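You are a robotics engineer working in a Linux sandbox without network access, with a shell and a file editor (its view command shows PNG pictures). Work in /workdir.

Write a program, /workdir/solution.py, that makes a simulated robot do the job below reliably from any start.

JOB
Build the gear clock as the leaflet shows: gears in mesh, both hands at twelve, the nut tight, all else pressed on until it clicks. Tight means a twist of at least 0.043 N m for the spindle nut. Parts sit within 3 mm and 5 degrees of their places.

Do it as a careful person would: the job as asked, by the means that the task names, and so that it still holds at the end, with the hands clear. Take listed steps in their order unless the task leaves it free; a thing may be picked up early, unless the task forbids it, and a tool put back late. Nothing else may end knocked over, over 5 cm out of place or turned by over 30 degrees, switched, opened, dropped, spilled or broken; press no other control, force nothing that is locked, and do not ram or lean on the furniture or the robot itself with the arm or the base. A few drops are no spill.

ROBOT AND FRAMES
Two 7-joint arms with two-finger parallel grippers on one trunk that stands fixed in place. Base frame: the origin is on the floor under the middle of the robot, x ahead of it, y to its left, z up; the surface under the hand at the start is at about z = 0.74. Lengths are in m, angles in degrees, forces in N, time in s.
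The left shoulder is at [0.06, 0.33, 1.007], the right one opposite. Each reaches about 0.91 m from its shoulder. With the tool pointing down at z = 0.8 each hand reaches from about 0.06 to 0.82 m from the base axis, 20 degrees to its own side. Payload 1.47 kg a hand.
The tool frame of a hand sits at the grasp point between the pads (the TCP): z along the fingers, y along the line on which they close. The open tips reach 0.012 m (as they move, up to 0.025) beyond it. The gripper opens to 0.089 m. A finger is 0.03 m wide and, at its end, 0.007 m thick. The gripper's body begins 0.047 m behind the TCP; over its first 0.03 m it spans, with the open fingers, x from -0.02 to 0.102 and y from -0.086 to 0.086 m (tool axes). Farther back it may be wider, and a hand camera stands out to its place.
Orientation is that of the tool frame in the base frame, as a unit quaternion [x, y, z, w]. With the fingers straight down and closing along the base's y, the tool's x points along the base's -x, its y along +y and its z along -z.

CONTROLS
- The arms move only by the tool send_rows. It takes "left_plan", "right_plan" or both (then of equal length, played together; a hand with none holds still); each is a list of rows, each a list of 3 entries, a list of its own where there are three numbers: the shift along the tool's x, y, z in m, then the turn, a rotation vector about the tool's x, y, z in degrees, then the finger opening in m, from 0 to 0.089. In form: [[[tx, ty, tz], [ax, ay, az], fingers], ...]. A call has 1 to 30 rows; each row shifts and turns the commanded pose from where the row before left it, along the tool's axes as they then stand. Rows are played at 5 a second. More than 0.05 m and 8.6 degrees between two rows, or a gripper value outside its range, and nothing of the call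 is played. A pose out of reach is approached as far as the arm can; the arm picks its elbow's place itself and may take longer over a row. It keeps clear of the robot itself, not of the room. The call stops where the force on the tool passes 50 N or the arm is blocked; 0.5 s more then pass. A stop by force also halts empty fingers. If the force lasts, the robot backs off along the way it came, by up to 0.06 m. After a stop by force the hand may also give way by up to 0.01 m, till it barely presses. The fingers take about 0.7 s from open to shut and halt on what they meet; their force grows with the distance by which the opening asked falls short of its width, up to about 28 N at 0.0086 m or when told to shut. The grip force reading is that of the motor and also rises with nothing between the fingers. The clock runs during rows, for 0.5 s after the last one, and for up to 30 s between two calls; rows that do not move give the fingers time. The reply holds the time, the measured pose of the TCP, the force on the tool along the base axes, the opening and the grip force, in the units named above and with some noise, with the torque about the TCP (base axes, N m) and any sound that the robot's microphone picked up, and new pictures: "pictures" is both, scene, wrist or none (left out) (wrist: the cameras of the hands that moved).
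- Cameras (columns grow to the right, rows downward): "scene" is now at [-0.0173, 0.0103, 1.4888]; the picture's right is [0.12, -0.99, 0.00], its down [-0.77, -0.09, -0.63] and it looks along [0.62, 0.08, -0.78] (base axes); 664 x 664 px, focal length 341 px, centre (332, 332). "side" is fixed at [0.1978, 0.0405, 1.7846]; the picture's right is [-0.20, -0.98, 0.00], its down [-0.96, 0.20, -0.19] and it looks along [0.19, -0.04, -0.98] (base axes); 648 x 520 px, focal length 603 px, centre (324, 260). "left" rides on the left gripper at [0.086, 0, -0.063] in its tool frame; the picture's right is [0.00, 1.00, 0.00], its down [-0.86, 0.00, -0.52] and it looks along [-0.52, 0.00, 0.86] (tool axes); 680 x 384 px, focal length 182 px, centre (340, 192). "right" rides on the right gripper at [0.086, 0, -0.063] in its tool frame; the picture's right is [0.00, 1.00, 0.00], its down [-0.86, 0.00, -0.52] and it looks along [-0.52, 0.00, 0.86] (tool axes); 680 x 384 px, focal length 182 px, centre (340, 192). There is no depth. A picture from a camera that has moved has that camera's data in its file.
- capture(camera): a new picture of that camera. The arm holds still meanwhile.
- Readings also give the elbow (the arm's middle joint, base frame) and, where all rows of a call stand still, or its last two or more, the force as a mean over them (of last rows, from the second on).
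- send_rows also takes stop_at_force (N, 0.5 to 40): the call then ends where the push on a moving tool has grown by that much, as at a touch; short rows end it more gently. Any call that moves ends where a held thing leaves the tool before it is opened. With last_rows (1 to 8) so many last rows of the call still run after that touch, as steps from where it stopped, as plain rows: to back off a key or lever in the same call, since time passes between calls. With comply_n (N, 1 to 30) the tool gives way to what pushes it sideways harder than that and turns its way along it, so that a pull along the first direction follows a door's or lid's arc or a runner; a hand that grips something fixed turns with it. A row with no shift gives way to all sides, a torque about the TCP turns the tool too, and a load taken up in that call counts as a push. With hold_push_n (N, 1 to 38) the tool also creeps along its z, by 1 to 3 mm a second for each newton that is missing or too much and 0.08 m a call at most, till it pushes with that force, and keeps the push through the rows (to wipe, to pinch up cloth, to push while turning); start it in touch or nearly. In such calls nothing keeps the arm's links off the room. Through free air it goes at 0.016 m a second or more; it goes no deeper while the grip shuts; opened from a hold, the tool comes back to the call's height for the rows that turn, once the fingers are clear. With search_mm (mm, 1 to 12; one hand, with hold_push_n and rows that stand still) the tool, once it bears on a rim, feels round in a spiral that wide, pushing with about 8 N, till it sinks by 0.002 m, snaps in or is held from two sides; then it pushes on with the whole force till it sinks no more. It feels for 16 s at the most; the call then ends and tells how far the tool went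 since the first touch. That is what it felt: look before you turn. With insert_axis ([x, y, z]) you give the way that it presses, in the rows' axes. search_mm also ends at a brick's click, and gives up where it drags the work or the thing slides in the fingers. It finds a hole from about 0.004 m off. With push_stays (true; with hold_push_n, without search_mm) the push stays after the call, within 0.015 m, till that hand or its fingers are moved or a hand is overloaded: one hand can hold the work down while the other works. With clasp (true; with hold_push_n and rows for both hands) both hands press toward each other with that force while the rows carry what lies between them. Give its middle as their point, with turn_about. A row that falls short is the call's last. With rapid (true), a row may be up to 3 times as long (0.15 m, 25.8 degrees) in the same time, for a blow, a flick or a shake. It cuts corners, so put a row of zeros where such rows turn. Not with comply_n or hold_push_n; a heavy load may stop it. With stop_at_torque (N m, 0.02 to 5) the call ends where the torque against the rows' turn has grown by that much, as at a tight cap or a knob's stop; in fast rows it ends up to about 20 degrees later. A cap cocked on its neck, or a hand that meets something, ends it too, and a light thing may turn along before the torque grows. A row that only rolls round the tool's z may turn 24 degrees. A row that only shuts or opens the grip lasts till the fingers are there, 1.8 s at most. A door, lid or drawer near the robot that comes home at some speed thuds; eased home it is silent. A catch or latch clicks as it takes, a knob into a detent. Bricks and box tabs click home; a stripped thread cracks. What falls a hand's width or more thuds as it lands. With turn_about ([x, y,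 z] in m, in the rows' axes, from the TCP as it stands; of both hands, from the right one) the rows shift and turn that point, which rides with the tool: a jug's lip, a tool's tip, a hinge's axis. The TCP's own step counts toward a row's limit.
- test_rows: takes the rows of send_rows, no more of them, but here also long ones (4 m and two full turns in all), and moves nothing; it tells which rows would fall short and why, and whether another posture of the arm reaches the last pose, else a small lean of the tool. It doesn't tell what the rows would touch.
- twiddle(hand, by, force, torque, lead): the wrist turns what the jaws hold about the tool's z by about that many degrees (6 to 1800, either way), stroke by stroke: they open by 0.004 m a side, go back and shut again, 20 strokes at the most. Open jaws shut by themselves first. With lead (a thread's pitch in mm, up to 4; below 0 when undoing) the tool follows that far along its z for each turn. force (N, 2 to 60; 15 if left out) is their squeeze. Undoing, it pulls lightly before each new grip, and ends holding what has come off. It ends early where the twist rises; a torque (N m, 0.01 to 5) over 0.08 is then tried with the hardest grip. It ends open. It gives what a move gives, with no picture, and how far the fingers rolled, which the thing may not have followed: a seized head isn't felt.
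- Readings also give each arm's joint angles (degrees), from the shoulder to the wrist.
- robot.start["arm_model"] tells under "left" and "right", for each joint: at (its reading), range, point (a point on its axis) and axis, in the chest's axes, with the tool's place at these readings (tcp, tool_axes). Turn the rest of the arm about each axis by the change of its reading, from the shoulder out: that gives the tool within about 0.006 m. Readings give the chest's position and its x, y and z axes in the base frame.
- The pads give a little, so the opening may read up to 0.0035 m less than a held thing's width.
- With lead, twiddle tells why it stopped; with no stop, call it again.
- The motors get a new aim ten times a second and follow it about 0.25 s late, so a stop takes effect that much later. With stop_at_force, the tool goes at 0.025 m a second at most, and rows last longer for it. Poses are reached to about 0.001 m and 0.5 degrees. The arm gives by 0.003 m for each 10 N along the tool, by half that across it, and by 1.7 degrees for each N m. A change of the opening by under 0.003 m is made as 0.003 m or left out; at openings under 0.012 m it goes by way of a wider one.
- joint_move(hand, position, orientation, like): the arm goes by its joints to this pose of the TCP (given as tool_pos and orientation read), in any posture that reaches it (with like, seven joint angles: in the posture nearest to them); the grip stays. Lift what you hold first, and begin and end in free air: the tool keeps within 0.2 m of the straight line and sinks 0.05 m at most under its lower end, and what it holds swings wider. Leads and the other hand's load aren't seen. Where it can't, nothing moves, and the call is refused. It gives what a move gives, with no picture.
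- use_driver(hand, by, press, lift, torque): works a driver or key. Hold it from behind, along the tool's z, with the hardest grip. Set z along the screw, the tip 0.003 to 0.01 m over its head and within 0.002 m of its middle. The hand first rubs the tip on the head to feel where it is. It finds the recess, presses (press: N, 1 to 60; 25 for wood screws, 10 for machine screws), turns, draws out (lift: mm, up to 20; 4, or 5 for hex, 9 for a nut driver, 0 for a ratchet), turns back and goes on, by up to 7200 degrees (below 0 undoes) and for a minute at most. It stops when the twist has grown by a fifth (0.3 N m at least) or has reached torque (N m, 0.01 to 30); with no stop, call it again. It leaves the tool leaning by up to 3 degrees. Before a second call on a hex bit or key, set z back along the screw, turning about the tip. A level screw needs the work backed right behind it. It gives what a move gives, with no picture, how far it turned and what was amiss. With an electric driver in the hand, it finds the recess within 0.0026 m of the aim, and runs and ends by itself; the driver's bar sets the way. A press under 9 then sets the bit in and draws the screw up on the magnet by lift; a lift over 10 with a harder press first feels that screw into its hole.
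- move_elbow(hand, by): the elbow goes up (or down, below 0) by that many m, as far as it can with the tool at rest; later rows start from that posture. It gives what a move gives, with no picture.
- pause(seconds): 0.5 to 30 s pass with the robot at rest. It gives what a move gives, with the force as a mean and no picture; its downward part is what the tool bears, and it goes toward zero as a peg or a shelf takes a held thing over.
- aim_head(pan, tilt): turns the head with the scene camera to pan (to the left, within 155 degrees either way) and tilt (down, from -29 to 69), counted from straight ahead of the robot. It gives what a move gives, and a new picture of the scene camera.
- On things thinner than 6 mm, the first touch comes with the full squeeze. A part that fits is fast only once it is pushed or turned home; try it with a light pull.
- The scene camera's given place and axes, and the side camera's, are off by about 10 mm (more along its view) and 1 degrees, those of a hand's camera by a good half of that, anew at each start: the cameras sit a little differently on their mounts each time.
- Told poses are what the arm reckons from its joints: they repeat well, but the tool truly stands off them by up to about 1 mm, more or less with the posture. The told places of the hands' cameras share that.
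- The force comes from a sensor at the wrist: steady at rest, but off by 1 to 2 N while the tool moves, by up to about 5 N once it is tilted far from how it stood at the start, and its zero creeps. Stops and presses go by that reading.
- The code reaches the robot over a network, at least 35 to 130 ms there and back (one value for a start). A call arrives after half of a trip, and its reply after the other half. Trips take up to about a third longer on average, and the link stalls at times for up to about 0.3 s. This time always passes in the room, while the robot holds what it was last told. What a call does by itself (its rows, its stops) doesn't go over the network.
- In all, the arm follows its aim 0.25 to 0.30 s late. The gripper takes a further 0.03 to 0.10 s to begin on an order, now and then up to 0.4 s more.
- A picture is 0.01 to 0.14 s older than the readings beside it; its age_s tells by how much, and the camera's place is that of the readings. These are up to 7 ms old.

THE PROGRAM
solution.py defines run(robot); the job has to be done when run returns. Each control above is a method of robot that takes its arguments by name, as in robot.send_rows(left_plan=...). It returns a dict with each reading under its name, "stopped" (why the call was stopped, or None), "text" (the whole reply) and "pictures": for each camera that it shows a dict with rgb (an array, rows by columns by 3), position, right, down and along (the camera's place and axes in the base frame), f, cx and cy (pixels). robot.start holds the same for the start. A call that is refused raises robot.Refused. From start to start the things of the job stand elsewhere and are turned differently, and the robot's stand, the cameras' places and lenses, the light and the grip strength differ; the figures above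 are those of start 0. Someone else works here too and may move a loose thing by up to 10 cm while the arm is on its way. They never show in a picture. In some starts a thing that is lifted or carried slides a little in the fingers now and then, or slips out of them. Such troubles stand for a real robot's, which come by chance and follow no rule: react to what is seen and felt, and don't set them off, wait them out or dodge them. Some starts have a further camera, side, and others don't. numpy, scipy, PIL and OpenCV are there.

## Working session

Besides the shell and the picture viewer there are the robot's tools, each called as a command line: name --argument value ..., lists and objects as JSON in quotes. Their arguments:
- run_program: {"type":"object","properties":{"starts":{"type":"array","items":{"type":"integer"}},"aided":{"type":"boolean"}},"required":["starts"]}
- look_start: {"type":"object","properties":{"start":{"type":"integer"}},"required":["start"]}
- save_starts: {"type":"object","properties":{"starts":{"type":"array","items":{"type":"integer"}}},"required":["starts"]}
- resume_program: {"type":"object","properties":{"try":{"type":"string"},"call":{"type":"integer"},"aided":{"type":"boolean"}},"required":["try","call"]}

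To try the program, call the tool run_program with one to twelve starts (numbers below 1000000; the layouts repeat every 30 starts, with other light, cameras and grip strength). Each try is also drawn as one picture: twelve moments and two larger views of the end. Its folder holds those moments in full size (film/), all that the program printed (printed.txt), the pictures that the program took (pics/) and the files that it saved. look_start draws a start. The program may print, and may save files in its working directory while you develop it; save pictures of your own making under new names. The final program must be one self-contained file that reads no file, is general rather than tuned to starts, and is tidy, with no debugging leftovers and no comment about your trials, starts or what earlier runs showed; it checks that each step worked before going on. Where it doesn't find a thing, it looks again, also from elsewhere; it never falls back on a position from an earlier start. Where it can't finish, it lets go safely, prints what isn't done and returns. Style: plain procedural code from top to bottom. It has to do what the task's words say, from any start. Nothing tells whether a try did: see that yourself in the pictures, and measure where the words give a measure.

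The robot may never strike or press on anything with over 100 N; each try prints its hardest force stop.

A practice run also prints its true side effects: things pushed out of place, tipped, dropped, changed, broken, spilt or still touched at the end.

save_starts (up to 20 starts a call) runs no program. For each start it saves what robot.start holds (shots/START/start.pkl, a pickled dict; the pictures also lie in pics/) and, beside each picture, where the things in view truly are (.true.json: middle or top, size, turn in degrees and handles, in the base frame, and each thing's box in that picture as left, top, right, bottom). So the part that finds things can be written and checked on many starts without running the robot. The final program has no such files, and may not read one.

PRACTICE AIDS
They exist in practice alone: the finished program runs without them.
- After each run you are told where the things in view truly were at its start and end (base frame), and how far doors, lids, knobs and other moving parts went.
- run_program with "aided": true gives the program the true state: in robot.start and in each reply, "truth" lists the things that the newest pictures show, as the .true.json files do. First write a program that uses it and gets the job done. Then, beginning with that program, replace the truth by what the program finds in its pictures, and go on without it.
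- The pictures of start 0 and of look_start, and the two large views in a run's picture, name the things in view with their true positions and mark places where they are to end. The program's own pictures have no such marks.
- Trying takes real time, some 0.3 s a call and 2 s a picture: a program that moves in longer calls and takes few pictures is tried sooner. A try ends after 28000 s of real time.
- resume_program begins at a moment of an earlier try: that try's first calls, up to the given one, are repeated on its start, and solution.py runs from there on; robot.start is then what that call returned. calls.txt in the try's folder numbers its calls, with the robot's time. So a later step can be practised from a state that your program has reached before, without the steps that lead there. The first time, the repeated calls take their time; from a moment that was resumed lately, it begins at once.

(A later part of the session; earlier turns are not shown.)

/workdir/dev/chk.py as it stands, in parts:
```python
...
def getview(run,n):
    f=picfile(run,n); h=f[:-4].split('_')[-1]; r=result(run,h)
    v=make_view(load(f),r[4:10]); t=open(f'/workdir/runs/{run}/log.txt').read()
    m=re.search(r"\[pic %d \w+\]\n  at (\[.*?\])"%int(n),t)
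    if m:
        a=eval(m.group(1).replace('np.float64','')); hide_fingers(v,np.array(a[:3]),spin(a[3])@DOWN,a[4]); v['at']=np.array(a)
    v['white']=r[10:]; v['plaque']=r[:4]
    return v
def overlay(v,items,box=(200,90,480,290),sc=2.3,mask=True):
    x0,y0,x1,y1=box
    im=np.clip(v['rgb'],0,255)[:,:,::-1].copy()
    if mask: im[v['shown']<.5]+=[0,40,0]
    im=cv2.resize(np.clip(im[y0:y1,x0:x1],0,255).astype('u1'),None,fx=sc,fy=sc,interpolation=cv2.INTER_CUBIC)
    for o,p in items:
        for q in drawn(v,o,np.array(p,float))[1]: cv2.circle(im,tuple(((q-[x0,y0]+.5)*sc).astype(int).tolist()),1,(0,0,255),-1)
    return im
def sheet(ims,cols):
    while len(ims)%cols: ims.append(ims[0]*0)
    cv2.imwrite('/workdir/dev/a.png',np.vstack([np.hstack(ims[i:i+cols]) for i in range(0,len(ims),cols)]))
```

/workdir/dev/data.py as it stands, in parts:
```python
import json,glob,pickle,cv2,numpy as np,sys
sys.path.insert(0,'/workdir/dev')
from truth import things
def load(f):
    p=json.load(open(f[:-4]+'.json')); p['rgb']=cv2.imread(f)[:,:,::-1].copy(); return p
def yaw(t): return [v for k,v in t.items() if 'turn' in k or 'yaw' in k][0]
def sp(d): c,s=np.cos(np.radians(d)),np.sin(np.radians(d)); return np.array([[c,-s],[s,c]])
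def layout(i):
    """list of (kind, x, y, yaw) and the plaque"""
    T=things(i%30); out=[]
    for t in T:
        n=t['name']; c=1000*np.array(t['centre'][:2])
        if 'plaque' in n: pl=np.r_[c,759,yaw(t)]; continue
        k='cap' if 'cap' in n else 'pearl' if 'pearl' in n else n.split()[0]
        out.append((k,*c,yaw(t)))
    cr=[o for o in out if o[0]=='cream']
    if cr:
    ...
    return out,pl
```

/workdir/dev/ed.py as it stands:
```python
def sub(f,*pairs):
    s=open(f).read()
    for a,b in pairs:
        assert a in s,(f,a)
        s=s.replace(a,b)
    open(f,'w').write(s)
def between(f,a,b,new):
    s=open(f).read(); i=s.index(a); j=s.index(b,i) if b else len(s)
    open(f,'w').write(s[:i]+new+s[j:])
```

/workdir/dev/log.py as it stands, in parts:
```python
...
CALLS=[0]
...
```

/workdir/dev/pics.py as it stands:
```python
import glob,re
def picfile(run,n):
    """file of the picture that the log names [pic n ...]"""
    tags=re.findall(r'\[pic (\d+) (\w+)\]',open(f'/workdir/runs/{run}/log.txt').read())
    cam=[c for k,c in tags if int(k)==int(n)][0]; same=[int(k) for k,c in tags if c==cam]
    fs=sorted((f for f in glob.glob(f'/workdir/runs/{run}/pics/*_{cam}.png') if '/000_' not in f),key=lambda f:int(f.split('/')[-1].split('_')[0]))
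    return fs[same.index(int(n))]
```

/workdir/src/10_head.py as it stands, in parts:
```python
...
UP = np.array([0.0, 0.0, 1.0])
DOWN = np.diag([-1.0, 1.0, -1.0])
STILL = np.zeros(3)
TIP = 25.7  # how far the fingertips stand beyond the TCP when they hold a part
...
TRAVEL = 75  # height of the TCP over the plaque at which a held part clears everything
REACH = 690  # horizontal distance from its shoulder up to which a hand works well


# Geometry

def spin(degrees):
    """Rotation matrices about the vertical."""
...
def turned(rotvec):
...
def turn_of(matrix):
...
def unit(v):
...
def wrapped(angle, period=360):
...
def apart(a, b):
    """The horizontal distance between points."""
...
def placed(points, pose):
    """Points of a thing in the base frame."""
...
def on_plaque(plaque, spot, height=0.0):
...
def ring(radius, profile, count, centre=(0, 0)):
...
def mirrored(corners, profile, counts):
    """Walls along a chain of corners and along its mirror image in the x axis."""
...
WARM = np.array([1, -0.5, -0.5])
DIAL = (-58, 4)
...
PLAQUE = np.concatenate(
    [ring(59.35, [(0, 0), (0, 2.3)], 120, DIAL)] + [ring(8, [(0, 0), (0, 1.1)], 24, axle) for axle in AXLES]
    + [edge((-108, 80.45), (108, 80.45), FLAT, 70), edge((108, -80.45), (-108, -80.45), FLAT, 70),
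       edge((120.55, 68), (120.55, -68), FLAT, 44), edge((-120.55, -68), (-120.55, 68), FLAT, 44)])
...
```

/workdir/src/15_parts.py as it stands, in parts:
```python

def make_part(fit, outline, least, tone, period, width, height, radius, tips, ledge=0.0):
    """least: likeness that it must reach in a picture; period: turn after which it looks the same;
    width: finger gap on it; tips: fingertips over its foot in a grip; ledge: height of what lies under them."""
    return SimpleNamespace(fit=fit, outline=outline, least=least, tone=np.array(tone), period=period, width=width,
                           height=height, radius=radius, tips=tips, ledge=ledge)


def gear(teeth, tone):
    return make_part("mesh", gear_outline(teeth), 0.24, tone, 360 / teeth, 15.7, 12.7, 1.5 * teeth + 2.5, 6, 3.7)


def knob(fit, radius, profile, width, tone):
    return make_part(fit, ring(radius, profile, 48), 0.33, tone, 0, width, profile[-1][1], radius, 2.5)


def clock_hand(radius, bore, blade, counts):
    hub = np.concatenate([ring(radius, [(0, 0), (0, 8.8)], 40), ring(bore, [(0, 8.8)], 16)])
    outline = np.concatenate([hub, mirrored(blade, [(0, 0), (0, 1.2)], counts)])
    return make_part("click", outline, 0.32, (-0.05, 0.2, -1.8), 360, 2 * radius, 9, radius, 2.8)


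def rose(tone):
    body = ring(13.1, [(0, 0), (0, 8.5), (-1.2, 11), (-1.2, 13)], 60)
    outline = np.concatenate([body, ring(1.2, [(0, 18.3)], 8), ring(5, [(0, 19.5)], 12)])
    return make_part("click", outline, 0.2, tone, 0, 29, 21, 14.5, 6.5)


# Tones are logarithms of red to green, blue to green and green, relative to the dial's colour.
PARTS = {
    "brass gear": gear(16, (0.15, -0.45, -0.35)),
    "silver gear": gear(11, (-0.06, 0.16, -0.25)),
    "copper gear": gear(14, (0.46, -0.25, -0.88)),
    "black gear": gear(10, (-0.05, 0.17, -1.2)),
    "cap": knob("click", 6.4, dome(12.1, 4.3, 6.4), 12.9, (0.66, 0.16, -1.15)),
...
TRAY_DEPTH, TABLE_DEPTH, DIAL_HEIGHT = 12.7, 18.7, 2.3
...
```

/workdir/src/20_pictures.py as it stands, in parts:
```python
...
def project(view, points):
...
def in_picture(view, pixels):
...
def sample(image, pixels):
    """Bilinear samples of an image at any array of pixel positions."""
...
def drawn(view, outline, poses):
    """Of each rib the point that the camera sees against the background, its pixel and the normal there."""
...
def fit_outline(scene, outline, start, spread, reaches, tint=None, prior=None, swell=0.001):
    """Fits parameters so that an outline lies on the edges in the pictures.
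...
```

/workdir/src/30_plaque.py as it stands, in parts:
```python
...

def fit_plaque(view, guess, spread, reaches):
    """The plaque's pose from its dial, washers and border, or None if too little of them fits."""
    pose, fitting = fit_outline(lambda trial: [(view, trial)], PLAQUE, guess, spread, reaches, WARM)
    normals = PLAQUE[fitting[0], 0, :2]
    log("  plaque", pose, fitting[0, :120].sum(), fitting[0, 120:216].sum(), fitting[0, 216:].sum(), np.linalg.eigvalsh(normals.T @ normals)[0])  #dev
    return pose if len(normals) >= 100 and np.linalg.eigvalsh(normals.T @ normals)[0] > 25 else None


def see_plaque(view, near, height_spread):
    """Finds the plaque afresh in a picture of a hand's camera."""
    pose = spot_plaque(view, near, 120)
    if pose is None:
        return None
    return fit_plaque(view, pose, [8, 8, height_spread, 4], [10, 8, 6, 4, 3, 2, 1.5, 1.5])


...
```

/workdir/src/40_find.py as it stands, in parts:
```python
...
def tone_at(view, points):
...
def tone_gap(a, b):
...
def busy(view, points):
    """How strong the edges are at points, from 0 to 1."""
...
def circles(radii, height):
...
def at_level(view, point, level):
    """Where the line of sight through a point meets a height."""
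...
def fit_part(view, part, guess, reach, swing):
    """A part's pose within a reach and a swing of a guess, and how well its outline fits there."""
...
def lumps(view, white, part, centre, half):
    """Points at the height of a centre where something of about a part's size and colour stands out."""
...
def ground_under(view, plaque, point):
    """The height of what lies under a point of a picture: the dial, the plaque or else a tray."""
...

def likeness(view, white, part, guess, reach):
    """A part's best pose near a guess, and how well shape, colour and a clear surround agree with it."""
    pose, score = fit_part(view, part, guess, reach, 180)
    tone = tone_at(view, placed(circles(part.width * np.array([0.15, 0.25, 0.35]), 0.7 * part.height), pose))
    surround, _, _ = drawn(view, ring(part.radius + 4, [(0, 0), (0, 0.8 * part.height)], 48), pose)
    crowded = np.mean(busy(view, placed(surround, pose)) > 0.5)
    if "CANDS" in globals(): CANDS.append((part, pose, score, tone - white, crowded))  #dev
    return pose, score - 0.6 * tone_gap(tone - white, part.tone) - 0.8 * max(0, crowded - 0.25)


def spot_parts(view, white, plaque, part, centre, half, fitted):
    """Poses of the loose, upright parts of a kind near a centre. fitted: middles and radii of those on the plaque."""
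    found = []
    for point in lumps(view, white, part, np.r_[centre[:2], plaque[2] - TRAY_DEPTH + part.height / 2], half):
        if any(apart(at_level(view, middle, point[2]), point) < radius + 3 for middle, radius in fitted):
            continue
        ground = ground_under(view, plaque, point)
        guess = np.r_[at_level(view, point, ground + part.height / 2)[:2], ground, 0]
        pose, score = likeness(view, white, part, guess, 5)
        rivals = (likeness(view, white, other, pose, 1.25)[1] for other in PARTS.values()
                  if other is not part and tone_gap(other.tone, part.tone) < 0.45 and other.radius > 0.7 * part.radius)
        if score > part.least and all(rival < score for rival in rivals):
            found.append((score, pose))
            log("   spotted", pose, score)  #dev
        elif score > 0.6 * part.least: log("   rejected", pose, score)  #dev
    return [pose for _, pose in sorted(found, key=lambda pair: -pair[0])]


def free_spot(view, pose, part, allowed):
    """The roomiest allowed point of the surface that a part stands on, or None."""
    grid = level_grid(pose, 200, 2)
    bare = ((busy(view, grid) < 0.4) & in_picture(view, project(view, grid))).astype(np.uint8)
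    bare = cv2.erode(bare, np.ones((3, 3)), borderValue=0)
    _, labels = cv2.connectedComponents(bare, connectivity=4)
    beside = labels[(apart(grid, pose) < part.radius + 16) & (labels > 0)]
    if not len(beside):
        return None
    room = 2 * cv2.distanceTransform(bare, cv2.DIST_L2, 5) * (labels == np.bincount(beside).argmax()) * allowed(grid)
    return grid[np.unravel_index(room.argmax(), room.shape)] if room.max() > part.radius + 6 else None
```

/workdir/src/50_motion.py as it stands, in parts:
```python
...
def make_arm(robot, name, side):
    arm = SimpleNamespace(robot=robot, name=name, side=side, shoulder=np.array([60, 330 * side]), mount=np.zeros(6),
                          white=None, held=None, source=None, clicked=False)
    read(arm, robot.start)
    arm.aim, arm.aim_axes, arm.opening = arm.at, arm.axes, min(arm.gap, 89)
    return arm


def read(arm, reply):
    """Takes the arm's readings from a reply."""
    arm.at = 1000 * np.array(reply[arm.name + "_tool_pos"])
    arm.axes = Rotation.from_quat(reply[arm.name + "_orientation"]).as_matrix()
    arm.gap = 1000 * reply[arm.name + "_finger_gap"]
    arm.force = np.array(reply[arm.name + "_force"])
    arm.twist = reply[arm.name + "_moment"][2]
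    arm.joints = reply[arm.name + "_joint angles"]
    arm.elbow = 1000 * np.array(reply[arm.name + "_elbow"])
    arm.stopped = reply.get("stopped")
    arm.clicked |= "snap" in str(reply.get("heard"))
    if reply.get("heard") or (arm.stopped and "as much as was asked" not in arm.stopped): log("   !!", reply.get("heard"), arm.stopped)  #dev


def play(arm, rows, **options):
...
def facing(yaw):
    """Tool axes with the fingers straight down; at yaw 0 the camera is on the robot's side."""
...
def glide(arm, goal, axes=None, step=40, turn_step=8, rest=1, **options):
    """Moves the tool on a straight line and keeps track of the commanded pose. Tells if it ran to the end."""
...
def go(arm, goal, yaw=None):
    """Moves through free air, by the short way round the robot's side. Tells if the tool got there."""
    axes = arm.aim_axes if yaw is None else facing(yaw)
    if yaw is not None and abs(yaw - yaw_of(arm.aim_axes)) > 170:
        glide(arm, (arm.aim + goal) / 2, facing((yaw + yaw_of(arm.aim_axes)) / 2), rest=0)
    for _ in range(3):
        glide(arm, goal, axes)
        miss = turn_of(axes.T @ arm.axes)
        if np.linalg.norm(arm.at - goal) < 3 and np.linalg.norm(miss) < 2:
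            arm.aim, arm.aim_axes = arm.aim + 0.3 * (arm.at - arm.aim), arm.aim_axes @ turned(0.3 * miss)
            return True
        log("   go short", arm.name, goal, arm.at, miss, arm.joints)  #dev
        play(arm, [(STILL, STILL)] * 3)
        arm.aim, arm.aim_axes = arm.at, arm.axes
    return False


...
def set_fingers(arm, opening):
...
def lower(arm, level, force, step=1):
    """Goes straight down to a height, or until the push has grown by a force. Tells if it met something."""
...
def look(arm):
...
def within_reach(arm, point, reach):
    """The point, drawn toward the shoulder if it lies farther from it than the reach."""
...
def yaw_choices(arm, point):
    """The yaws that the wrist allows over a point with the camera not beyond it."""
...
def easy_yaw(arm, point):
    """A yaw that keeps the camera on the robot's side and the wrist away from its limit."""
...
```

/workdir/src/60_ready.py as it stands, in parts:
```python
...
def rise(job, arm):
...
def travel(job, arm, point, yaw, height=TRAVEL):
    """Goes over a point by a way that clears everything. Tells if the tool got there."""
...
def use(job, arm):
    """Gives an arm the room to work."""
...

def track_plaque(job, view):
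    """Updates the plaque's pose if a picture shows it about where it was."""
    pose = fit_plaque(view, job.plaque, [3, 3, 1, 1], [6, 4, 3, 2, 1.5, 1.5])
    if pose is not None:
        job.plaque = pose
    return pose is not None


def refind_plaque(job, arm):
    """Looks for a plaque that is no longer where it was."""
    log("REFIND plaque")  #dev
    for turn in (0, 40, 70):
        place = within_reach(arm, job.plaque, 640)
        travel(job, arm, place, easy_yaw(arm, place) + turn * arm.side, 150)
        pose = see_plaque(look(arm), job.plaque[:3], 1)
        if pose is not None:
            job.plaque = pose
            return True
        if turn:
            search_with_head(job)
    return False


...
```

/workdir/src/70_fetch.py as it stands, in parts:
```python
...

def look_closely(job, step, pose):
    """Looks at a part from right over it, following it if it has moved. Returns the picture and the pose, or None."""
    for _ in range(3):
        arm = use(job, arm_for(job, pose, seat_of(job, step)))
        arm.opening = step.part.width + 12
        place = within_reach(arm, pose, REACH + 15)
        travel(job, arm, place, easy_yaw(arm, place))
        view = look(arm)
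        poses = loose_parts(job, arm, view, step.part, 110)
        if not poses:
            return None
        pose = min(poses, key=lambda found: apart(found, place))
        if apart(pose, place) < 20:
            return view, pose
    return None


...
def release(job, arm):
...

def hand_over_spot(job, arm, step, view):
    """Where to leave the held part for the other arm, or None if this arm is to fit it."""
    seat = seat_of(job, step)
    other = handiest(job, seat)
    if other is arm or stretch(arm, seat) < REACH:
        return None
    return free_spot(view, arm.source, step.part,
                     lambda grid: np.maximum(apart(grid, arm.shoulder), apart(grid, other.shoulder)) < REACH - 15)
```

```bash
cd /workdir && cat > dev/p1.py <<'E'
import sys; sys.path.insert(0,'dev')
from ed import *
sub('src/10_head.py',("REACH = 690  # horizontal distance from its shoulder up to which a hand works well\n",
"""REACH = 690  # horizontal distance from its shoulder up to which a hand works well
EDGE = 10.5  # how far from the fingers' middle a part is held that is to stand out at their edge
LEAN, LEAN_YAW = 62, 110  # how far and which way the hand leans over to tip a part onto its next face
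"""))
between('src/15_parts.py','def make_part(','def gear(','''def make_part(fit, outline, least, tone, period, width, height, radius, tips, ledge=0.0):
    """least: likeness that it must reach in a picture; period: turn after which it looks the same;
    width: finger gap on it; tips: fingertips over its foot in a grip; ledge: height of what lies under them."""
    return SimpleNamespace(fit=fit, outline=outline, least=least, tone=np.array(tone), period=period, width=width,
                           height=height, radius=radius, tips=tips, ledge=ledge, fallen=[])


def may_fall(part, radius, profile):
    """Adds how a round part looks when it stands on its head, and when it lies with its foot toward +x."""
    top = part.height
    flipped = ring(radius, [(inset, top - height) for inset, height in reversed(profile)], 48)
    on_head = np.concatenate([flipped, ring(2.6, [(0, top)], 16)])
    side = np.array([(top / 2 - height, radius - inset) for inset, height in reversed(profile)])
    corners = np.r_[[(-top / 2, 0)], side, [(top / 2, 0)]]
    counts = np.ceil(apart(corners[1:], corners[:-1]) * 6 / radius).astype(int)
    lying = mirrored(corners, [(inset * radius, 0) for inset in (0.4, 0.1, 0, 0, 0.1, 0.4)], counts)
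    x, y = lying[:, 1:, 0], lying[:, 1:, 1]
    lying[:, 1:, 2] = part.radius + np.sqrt(np.clip(np.interp(x, *side.T) ** 2 - y ** 2, 0, None)) * np.repeat([-1, 1], 3)
    width = max(part.width, top)
    part.fallen = [make_part("none", on_head, part.least, part.tone, 0, width, top, part.radius, 2),
                   make_part("none", lying, part.least, part.tone, 360, width, 2 * part.radius, part.radius + 1, 2)]
    return part


''')
between('src/15_parts.py','def knob(','def clock_hand(','''def knob(fit, radius, profile, width, tone):
    part = make_part(fit, ring(radius, profile, 48), 0.33, tone, 0, width, profile[-1][1], radius, 2.5)
    return may_fall(part, radius, profile)


''')
between('src/15_parts.py','def rose(','# Tones are','''def rose(tone):
    profile = [(0, 0), (0, 8.5), (-1.2, 11), (-1.2, 13)]
    outline = np.concatenate([ring(13.1, profile, 60), ring(1.2, [(0, 18.3)], 8), ring(5, [(0, 19.5)], 12)])
    return may_fall(make_part("click", outline, 0.2, tone, 0, 29, 21, 14.5, 6.5), 13.1, profile + [(2, 18), (7, 20.5)])


''')
between('src/30_plaque.py','def fit_plaque(','def see_plaque(','''def fit_plaque(view, guess, spread, reaches, least):
    """The plaque's pose from its dial, washers and border, or None if too few of their points fit."""
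    pose, fitting = fit_outline(lambda trial: [(view, trial)], PLAQUE, guess, spread, reaches, WARM)
    normals = PLAQUE[fitting[0], 0, :2]
    log("  plaque", pose, fitting[0, :120].sum(), fitting[0, 120:216].sum(), fitting[0, 216:].sum(), np.linalg.eigvalsh(normals.T @ normals)[0])  #dev
    return pose if len(normals) >= least and np.linalg.eigvalsh(normals.T @ normals)[0] > least / 4 else None


''')
sub('src/30_plaque.py',("[10, 8, 6, 4, 3, 2, 1.5, 1.5])","[10, 8, 6, 4, 3, 2, 1.5, 1.5], 100)"))
between('src/60_ready.py','def track_plaque(','def refind_plaque(','''def track_plaque(job, view):
    """Updates the plaque's pose if a picture shows it about where it was."""
    pose = fit_plaque(view, job.plaque, [3, 3, 1, 1], [6, 4, 3, 2, 1.5, 1.5], 72)
    if pose is None or apart(pose, job.plaque) > 3 or abs(pose[3] - job.plaque[3]) > 1:
        return False
    job.plaque = pose
    return True


''')
between('src/40_find.py','def spot_parts(','def free_spot(','''def spot_parts(view, white, plaque, part, centre, half, fitted):
    """Sightings of the loose parts of a kind near a centre. fitted: middles and radii of those on the plaque."""
    sights = []
    for point in lumps(view, white, part, np.r_[centre[:2], plaque[2] - TRAY_DEPTH + part.height / 2], half):
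        if any(apart(at_level(view, middle, point[2]), point) < radius + 3 for middle, radius in fitted):
            continue
        ground = ground_under(view, plaque, point)
        guess = np.r_[at_level(view, point, ground + part.height / 2)[:2], ground, 0]
        sight = max((sighting(view, white, posture, guess, 5) for posture in [part] + part.fallen),
                    key=lambda seen: seen.score)
        rivals = (sighting(view, white, other, sight.pose, 1.25).score for other in PARTS.values()
                  if other is not part and tone_gap(other.tone, part.tone) < 0.45 and other.radius > 0.7 * part.radius)
        if sight.score > part.least and all(rival < sight.score for rival in rivals):
            sights.append(sight)
            log("   spotted", sight.pose, sight.score, ["", "ON HEAD", "LYING"][[p is sight.part for p in [part] + part.fallen].index(True)])  #dev
        elif sight.score > 0.6 * part.least: log("   rejected", sight.pose, sight.score)  #dev
    return sorted(sights, key=lambda seen: -seen.score)


''')
between('src/40_find.py','def likeness(','def spot_parts(','''def sighting(view, white, part, guess, reach):
    """A part's best pose near a guess, with a score for how well shape, colour and a clear surround agree with it."""
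    pose, score = fit_part(view, part, guess, reach, 180)
    tone = tone_at(view, placed(circles(part.width * np.array([0.15, 0.25, 0.35]), 0.7 * part.height), pose))
    surround, _, _ = drawn(view, ring(part.radius + 4, [(0, 0), (0, 0.8 * part.height)], 48), pose)
    crowded = np.mean(busy(view, placed(surround, pose)) > 0.5)
    if "CANDS" in globals(): CANDS.append((part, pose, score, tone - white, crowded))  #dev
    score -= 0.6 * tone_gap(tone - white, part.tone) + 0.8 * max(0, crowded - 0.25) + 0.05 * (part.fit == "none")
    return SimpleNamespace(view=view, part=part, pose=pose, score=score)


''')
E
python3 dev/p1.py; cd dev; cat > t37.py <<'E'
exec(open('chk.py').read())
def log(*a): pass
ims=[]
def test(run,n,kind,p,plq):
    v=getview(run,n); part=PARTS[kind]; p=np.array(p,float); c=project(v,p+6*UP).astype(int)
    if not (30<c[0]<650 and 30<c[1]<354) or not in_picture(v,c[None]*1.)[0]: return
    ss=[sighting(v,v['white'],q,np.r_[p,0],5) for q in [part]+part.fallen]
    L=lumps(v,v['white'],part,np.r_[v['at'][:2],plq-TRAY_DEPTH+part.height/2],150)
    d=apart(L,at_level(v,p+6*UP,L[0][2]))
    print(run,n,np.array([s.score for s in ss]),ss[2].pose,'lump',d.argmin(),d.min().round(1),'dist',apart(v['at'],p).round())
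    s=max(ss,key=lambda s:s.score); ims.append(overlay(v,[(s.part.outline,s.pose)],(c[0]-30,c[1]-30,c[0]+30,c[1]+30),4,False))
for n in (259,291,293,299,301,309): test('019_start32',n,'cap',(455,193,745.3),758)
for n in (259,261): test('019_start32',n,'cap',(400.8,377.7,745.3),758)
t=open('/workdir/runs/021_start8/log.txt').read()
for n in [int(x) for x in re.findall(r'\[pic (\d+) ',t) if int(x)>408]: test('021_start8',n,'pearl',(588,88,760.3),758)
sheet(ims[:18],6)
E
python3 t37.py
```

```text
019_start32 259 [0.49 0.43 0.29] [453.54 192.72 745.3   20.19] lump 1 0.7 dist 90.0
019_start32 291 [0.46 0.39 0.33] [453.45 193.01 745.3   27.08] lump 0 2.1 dist 90.0
019_start32 293 [0.42 0.33 0.3 ] [453.2  194.2  745.3   -8.88] lump 0 1.7 dist 1.0
019_start32 299 [0.47 0.46 0.34] [ 453.68  194.34  745.3  -155.77] lump 0 1.7 dist 91.0
019_start32 301 [0.34 0.34 0.28] [453.11 194.25 745.3   -8.78] lump 0 1.2 dist 2.0
019_start32 309 [0.38 0.28 0.25] [453.88 194.97 745.3  -20.59] lump 0 1.6 dist 2.0
019_start32 259 [0.7  0.5  0.54] [401.12 377.32 745.3  -82.32] lump 0 0.7 dist 129.0
019_start32 261 [0.67 0.47 0.52] [ 400.76  377.73  745.3  -138.05] lump 0 0.6 dist 1.0
021_start8 428 [ 0.21 -0.03  0.29] [589.35  89.99 760.3   90.49] lump 4 38.1 dist 34.0
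021_start8 449 [ 0.34 -0.03  0.22] [586.83  86.21 760.3   63.16] lump 9 176.2 dist 295.0
021_start8 472 [0.38 0.23 0.12] [586.5   92.5  760.3  -20.19] lump 5 43.8 dist 86.0
021_start8 494 [ 0.22 -0.06  0.23] [587.02  85.99 760.3   59.37] lump 9 176.2 dist 295.0
021_start8 499 [-0.05 -0.1   0.01] [587.53  90.86 760.3  -15.07] lump 3 21.8 dist 51.0
021_start8 501 [ 0.   -0.24 -0.09] [590.88  87.83 760.3   89.29] lump 9 21.2 dist 89.0
021_start8 503 [0.28 0.13 0.16] [587.28  91.54 760.3  -28.46] lump 1 41.1 dist 194.0
021_start8 506 [0.23 0.   0.19] [590.48  90.25 760.3   79.94] lump 4 100.1 dist 229.0
021_start8 509 [ 0.31 -0.02  0.19] [591.88  90.41 760.3  118.21] lump 6 229.5 dist 320.0
021_start8 514 [ 0.23 -0.05  0.19] [588.04  86.41 760.3   74.58] lump 3 110.1 dist 245.0
021_start8 529 [ 0.17 -0.12  0.39] [591.05  88.86 760.3   96.45] lump 5 49.6 dist 155.0
```

View /workdir/dev/a.png

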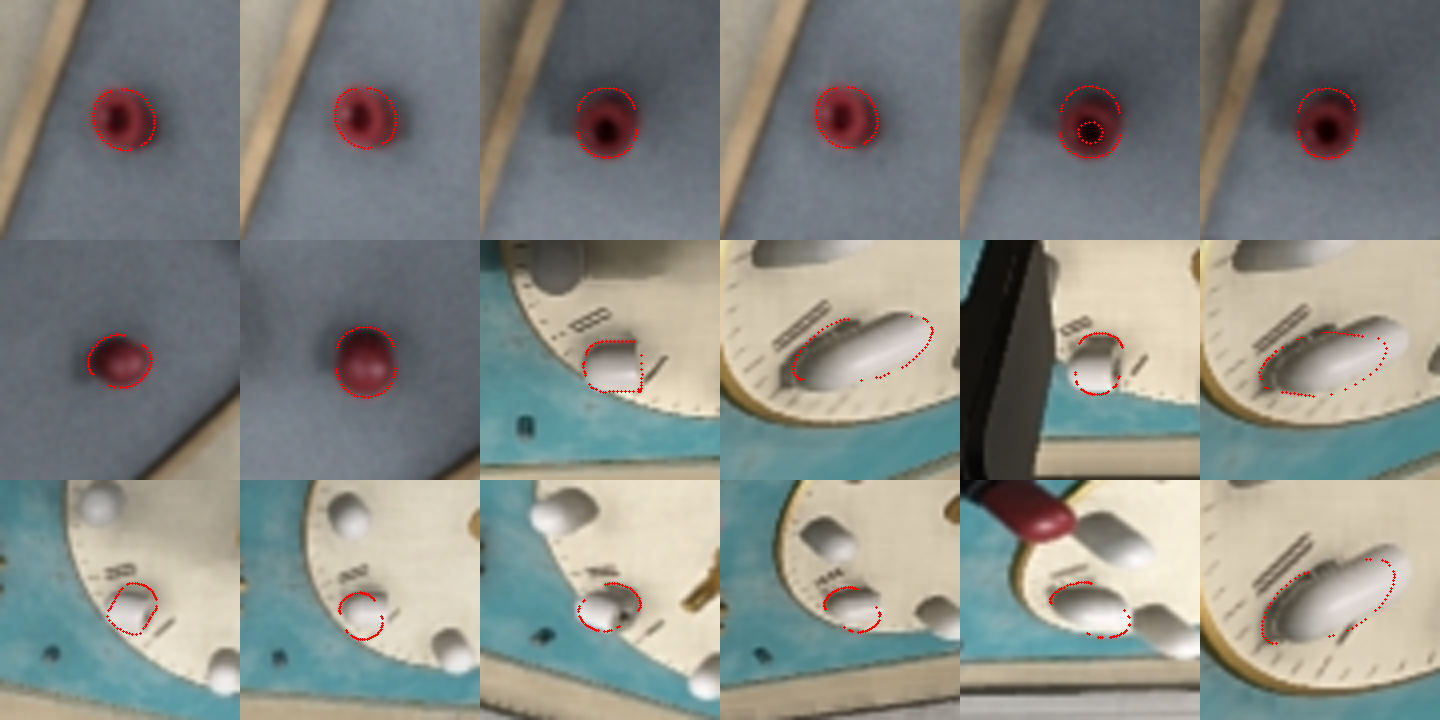

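```bash
cd /workdir && f=$(ls shots/0/pics/*.true.json shots/0/*.true.json 2>/dev/null | head -1); echo $f; python3 - <<E
import json
d=json.load(open("$f")); print(type(d), d.keys() if isinstance(d,dict) else len(d))
L=d if isinstance(d,list) else d[[k for k in d if isinstance(d[k],list)][0]]
print([t['name'] for t in L]); print(L[0]); print(L[6])
E
ls runs/021_start8; grep -n "aided\|truth" -l runs/*/solution.py | head -3; grep -n "=====" runs/021_start0/log.txt
```

```text
shots/0/pics/000_left.true.json
<class 'dict'> dict_keys(['time_s', 'things'])
['clock plaque', 'brass gear', 'silver gear', 'copper gear', 'black gear', 'red axle cap', 'red axle cap', 'red axle cap', 'red axle cap', 'hour pearl', 'hour pearl', 'hour pearl', 'hour pearl', 'cream rose stud', 'pink rose stud', 'brown rose stud']
{'name': 'clock plaque', 'centre': [0.419, 0.086, 0.764], 'size': [0.25, 0.17, 0.049], 'yaw': 174.0, 'tilt': 0, 'foot_top_z': [0.74, 0.789], 'box': [135, 0, 291, 181]}
{'name': 'red axle cap', 'centre': [0.396, 0.427, 0.752], 'size': [0.013, 0.013, 0.012], 'yaw': -90.0, 'tilt': 0, 'foot_top_z': [0.746, 0.758], 'box': [457, 76, 471, 87]}
calls.txt
film
film.png
log.txt
pics
printed.txt
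solution.py
runs/003_start0/solution.py
runs/005_start0/solution.py
runs/006_start0/solution.py
70:===== brass gear call 43
90:===== silver gear call 70
110:===== copper gear call 99
130:===== black gear call 123
150:===== cap call 148
176:===== cap call 186
201:===== cap call 223
223:===== cap call 249
244:===== pearl call 283
274:===== pearl call 327
300:===== pearl call 368
324:===== pearl call 419
345:===== hour hand call 458
377:===== minute hand call 506
422:===== nut call 581
498:===== cream rose call 771
521:===== pink rose call 815
543:===== brown rose call 847
564:===== teal rose call 881
```

View /workdir/runs/021_start8/film.png

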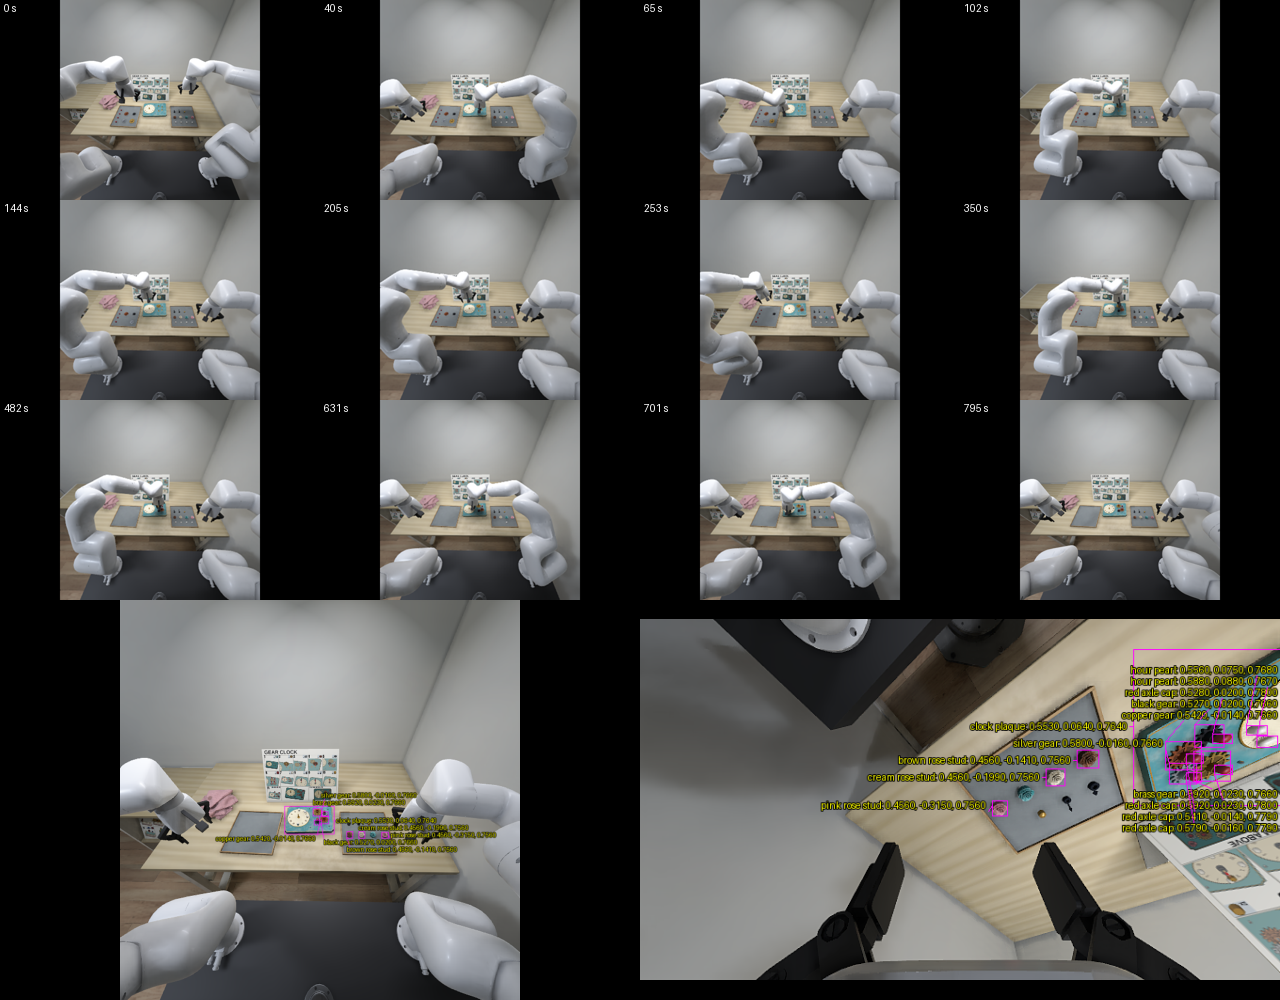

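```bash
cd /workdir/dev && head -40 leaf.py | cut -c1-200; python3 - <<'E'
exec(open('chk.py').read())
# triangulate the leaflet's plane by photo-consistency between hand views
import itertools
for run in ('021_start8','021_start0','021_start11'):
    vs=[getview(run,int(n)) for n in re.findall(r'\[pic (\d+) ',open(f'/workdir/runs/{run}/log.txt').read())[:14]]
    p=vs[0]['plaque']; best=[]
    u,w=np.meshgrid(np.arange(-120,120,3.),np.arange(10,150,3.))
    for d in np.arange(90,220,5):
      for tilt in range(15,75,3):
        for yw in np.arange(-10,10.1,2.5)+wrapped(p[3],90):
          P=np.stack([d+w*np.cos(np.radians(tilt)),u,w*np.sin(np.radians(tilt))-18],-1)@spin(yw).T+p[:3]
          A=[];
          for v in (vs[0],vs[1],vs[7],vs[8]):
            px=project(v,P); A.append((sample(v['rgb'],px).mean(-1),in_picture(v,px)))
          s=[np.corrcoef(a[m&n],b[m&n])[0,1] for (a,m),(b,n) in itertools.combinations(A,2) if (m&n).sum()>300]
          if s: best.append((np.mean(s),d,tilt,yw))
    print(run,p,np.array(sorted(best)[-2:]))
E
```

```text
import pickle,cv2,numpy as np
L=pickle.load(open('runs/003_start0/log.pkl','rb'))
P=[r['pictures'][c] for t,c,r in L if t=='leaf']
up=np.array([0.49,0,0.87]); up/=np.linalg.norm(up)
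def rect(p,res=0.00025):
    ys=np.arange(0.39,-0.08,-res); ss=np.arange(0.34,-0.01,-res)
    Y,Sx=np.meshgrid(ys,ss)
    X=np.array([0.60,0,0.74])+Sx[...,None]*up+Y[...,None]*np.array([0,1,0])
    d=X-p['position']; z=d@p['along']
    u=d@p['right']/z*p['f']+p['cx']; v=d@p['down']/z*p['f']+p['cy']
    return cv2.remap(p['rgb'][:,:,::-1],u.astype('f4'),v.astype('f4'),cv2.INTER_LANCZOS4)
for i,p in enumerate(P): cv2.imwrite(f'dev/leaf{i}.png',rect(p))
021_start8 [553.4   65.17 758.1  272.31] [[  0.97 140.    63.    -0.19]
 [  0.97 140.    63.     2.31]]
021_start0 [419.68  86.11 757.5  173.84] [[  0.95 160.    60.     1.34]
 [  0.95 165.    63.     1.34]]
021_start11 [589.47  63.2  758.2  162.7 ] [[  0.96 145.    15.   -27.3 ]
 [  0.96 140.    15.   -27.3 ]]
```

```bash
cd /workdir && cat > dev/p2.py <<'E'
import sys; sys.path.insert(0,'dev')
from ed import *
sub('src/50_motion.py',("white=None, held=None, source=None, clicked=False)","white=None, held=None, source=None, lost_at=None, clicked=False)"),
('''    arm.clicked |= "snap" in str(reply.get("heard"))
''','''    arm.clicked |= "snap" in str(reply.get("heard"))
    if "left the tool" in str(arm.stopped):
        arm.lost_at = arm.at
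'''),
('''    for _ in range(3):
        glide(arm, goal, axes)
''','''    for _ in range(3):
        glide(arm, goal, axes, step=40 if arm.held is None else 18)
'''))
sub('src/70_fetch.py',('def look_closely(','''def look_down(job, arm, point):
    """A close picture from straight over a point, or as nearly so as the reach and the leaflet allow."""
    yaws = yaw_choices(arm, point)
    wanted = point[:3] + 86 * spin(yaws)[..., 0]
    places = np.array([np.minimum(within_reach(arm, place, REACH), [job.plaque[0] + 100, np.inf, np.inf])
                       for place in wanted])
    best = np.argmin(apart(places, wanted) + 0.2 * abs(yaws - easy_yaw(arm, point)))
    arm.opening = 89
    travel(job, arm, places[best], yaws[best])
    lower(arm, job.plaque[2] + 54, 4, 4)
    play(arm, [(STILL, STILL)])
    return look(arm)


def look_closely('''),
('def hand_over_spot(','''def rest_spot(job, arm):
    """A free point of the dial on an arm's side."""
    spots = [on_plaque(job.plaque, DIAL + 40 * spin(angle)[:2, 0], DIAL_HEIGHT) for angle in (45, 135, 225, 315)]
    return max(spots, key=lambda spot: spot @ spin(LEAN_YAW * arm.side)[:, 0])


def tip_over(job, arm, part, spot):
    """Leans the hand over a spot, so that the part at the edge of its fingers comes down on its next face."""
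    yaw = LEAN_YAW * arm.side
    axes = facing(yaw) @ turned([0, LEAN, 0])
    middle = DOWN @ (arm.held[:3] + part.height / 2 * UP)
    travel(job, arm, spot - axes @ middle, yaw)
    glide(arm, arm.aim, axes, turn_step=5, rest=2)
    log("TIP OVER", spot, arm.at - arm.aim, turn_of(axes.T @ arm.axes), arm.joints, arm.elbow)  #dev
    if not lower(arm, spot[2] + 45, 4, 3):
        lower(arm, spot[2] + 15, 3)
    log("   down at", arm.at - spot, arm.gap)  #dev
    release(job, arm)
    go(arm, arm.aim, yaw)


def hand_over_spot('''))
E
python3 dev/p2.py; cat > dev/b2.py <<'E'
import json
def body(job):
    R=job.robot; rng=np.random.default_rng(int(job.plaque[0])); T=[R.start.get('truth')]; data=[]
    cap=R.r.capture
    class W:
        def __getattr__(s,n):
            def f(**k):
                r=getattr(R,n)(**k)
                if n=='capture': T[0]=r.get('truth')
                return r
            return f
    for a in job.arms: a.robot=W()
    def things(kind):
        t=T[0]['things'] if isinstance(T[0],dict) else T[0]
        return [x for x in t if kind in x['name']]
    def nearest(kind,p):
        c=things(kind)
        return min(c,key=lambda x:apart(1000*np.array(x['centre']),p)) if c else None
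    def note(kind,p,tag):
        t=nearest(kind,p); log('DATA',CALLS[0],kind.replace(' ','_'),tag,json.dumps(dict(t or {},point=list(map(float,p[:3])),plaque=job.plaque.tolist())))
        return t
    def pick(arm,part,t,shift,yaw=None):
        c=1000*np.array(t['centre']); foot=1000*t['foot_top_z'][0]-1
        if yaw is None: yaw=easy_yaw(arm,c)
        arm.opening=max(part.width,part.height)+12; p=c-shift*spin(yaw)[:,0]
        travel(job,arm,p,yaw); lower(arm,foot+TIP+20,4,4); lower(arm,foot+TIP+(2 if shift else part.tips),3,1.5)
        set_fingers(arm,0); arm.held=np.array([shift,0,foot-arm.at[2],0]); rise(job,arm)
        log('picked',arm.gap)
        if arm.gap<6: release(job,arm); return False
        return True
    for kind,name,side in (('cap','cap',1),('pearl','pearl',-1),('pink rose','pink rose',-1),('cream rose','cream rose',-1)):
        arm=use(job,job.arms[side<0]); part=PARTS[name]; arm.opening=89
        home=job.plaque[:3]+[-20,270*side,0]; travel(job,arm,home,easy_yaw(arm,home),140); look(arm)
        spots=[1000*np.array(x['centre']) for x in things(kind)]
        for k,p in enumerate(spots):
            look_down(job,arm,p); t=note(kind,p,'tray')
            if k==0:
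                for j in range(4):
                    if t is None or not pick(arm,part,t,EDGE,LEAN_YAW*side if j else None): break
                    p=rest_spot(job,arm); tip_over(job,arm,part,p); look_down(job,arm,p); t=note(kind,p,'tipped')
            for j in range(4):
                if t is None or not pick(arm,part,t,0): break
                goal=job.plaque[:3]+[rng.uniform(-70,70),side*rng.uniform(-60,230),0]
                way=unit(np.r_[rng.normal(size=2),0]); yaw=easy_yaw(arm,goal)
                travel(job,arm,goal-30*way,yaw); v=[4,18,18,30][j]
                glide(arm,arm.aim,facing(yaw)@turned([0,rng.uniform(-25,25),0]))
                plan=[[(arm.aim_axes.T@way*v/1000).tolist(),[0,0,0],0 if i<1 else .04] for i in range(4)]
                read(arm,arm.robot.send_rows(**{arm.name+'_plan':plan})); arm.aim,arm.aim_axes=arm.at,arm.axes; arm.held=None
                p=goal+(2.5*v-30)*way
                look_down(job,arm,p); t=note(kind,p,f'drop{v}')
                if t is None: break
                p=1000*np.array(t['centre']); look_down(job,arm,p); t=note(kind,p,'over')
E
python3 dev/res.py 021_start0 148 dev/b2.py; sed -n '146,150p' runs/021_start0/calls.txt
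```

```text
1373 lines
step 4 left [419.49, 87.15, 758.5, 174.05]
146 222.6 s send_rows
147 225.1 s send_rows
148 228.0 s send_rows
149 229.0 s send_rows
150 231.2 s send_rows
```

resume_program --try "021_start0" --call 148 --aided true

```text
start 0: the program ran to its end; ended at 1490 s after 784 calls; force stops 0; side effects: none; picture: runs/023_start0/film.png
truly, at the start (base frame, m): clock plaque middle [0.419, 0.086, 0.764], turned 174.0 degrees; brass gear middle [0.368, 0.277, 0.752], turned 22.0 degrees; silver gear middle [0.366, 0.357, 0.752], turned -13.0 degrees; copper gear middle [0.448, 0.359, 0.752], turned 8.0 degrees; black gear middle [0.45, 0.277, 0.752], turned -20.0 degrees; red axle cap middle [0.35, 0.427, 0.752], turned -90.0 degrees; red axle cap middle [0.396, 0.427, 0.752], turned -90.0 degrees; red axle cap middle [0.442, 0.427, 0.752], turned -90.0 degrees; red axle cap middle [0.488, 0.427, 0.752], turned -90.0 degrees; hour pearl middle [0.366, -0.136, 0.753], turned -97.0 degrees; hour pearl middle [0.36, -0.188, 0.753], turned -97.0 degrees; hour pearl middle [0.354, -0.239, 0.753], turned -97.0 degrees; hour pearl middle [0.348, -0.291, 0.753], turned -97.0 degrees; cream rose stud middle [0.413, -0.196, 0.756], turned -97.0 degrees; pink rose stud middle [0.4, -0.311, 0.756], turned -97.0 degrees; brown rose stud middle [0.42, -0.138, 0.756], turned -97.0 degrees
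truly, at the end (base frame, m): clock plaque middle [0.419, 0.083, 0.764], turned 174.0 degrees; brass gear middle [0.373, 0.05, 0.766], turned -21.0 degrees; silver gear middle [0.337, 0.068, 0.768], turned -63.0 degrees; copper gear middle [0.344, 0.106, 0.766], turned -30.0 degrees; black gear middle [0.38, 0.115, 0.766], turned -51.0 degrees; red axle cap middle [0.409, 0.188, 0.746], turned -148.0 degrees; red axle cap middle [0.408, 0.077, 0.764], turned 74.0 degrees; red axle cap middle [0.466, 0.258, 0.752], turned -6.0 degrees; red axle cap middle [0.543, 0.388, 0.752], turned 179.0 degrees; hour pearl middle [0.415, -0.011, 0.746], turned -157.0 degrees; hour pearl middle [0.41, 0.104, 0.765], turned -66.0 degrees; hour pearl middle [0.276, 0.204, 0.746], turned -30.0 degrees; hour pearl middle [0.372, 0.094, 0.765], turned -159.0 degrees; cream rose stud middle [0.482, 0.048, 0.774], turned 96.0 degrees; pink rose stud middle [0.428, 0.023, 0.768], turned -111.0 degrees; brown rose stud middle [0.42, -0.138, 0.756], turned -97.0 degrees
```

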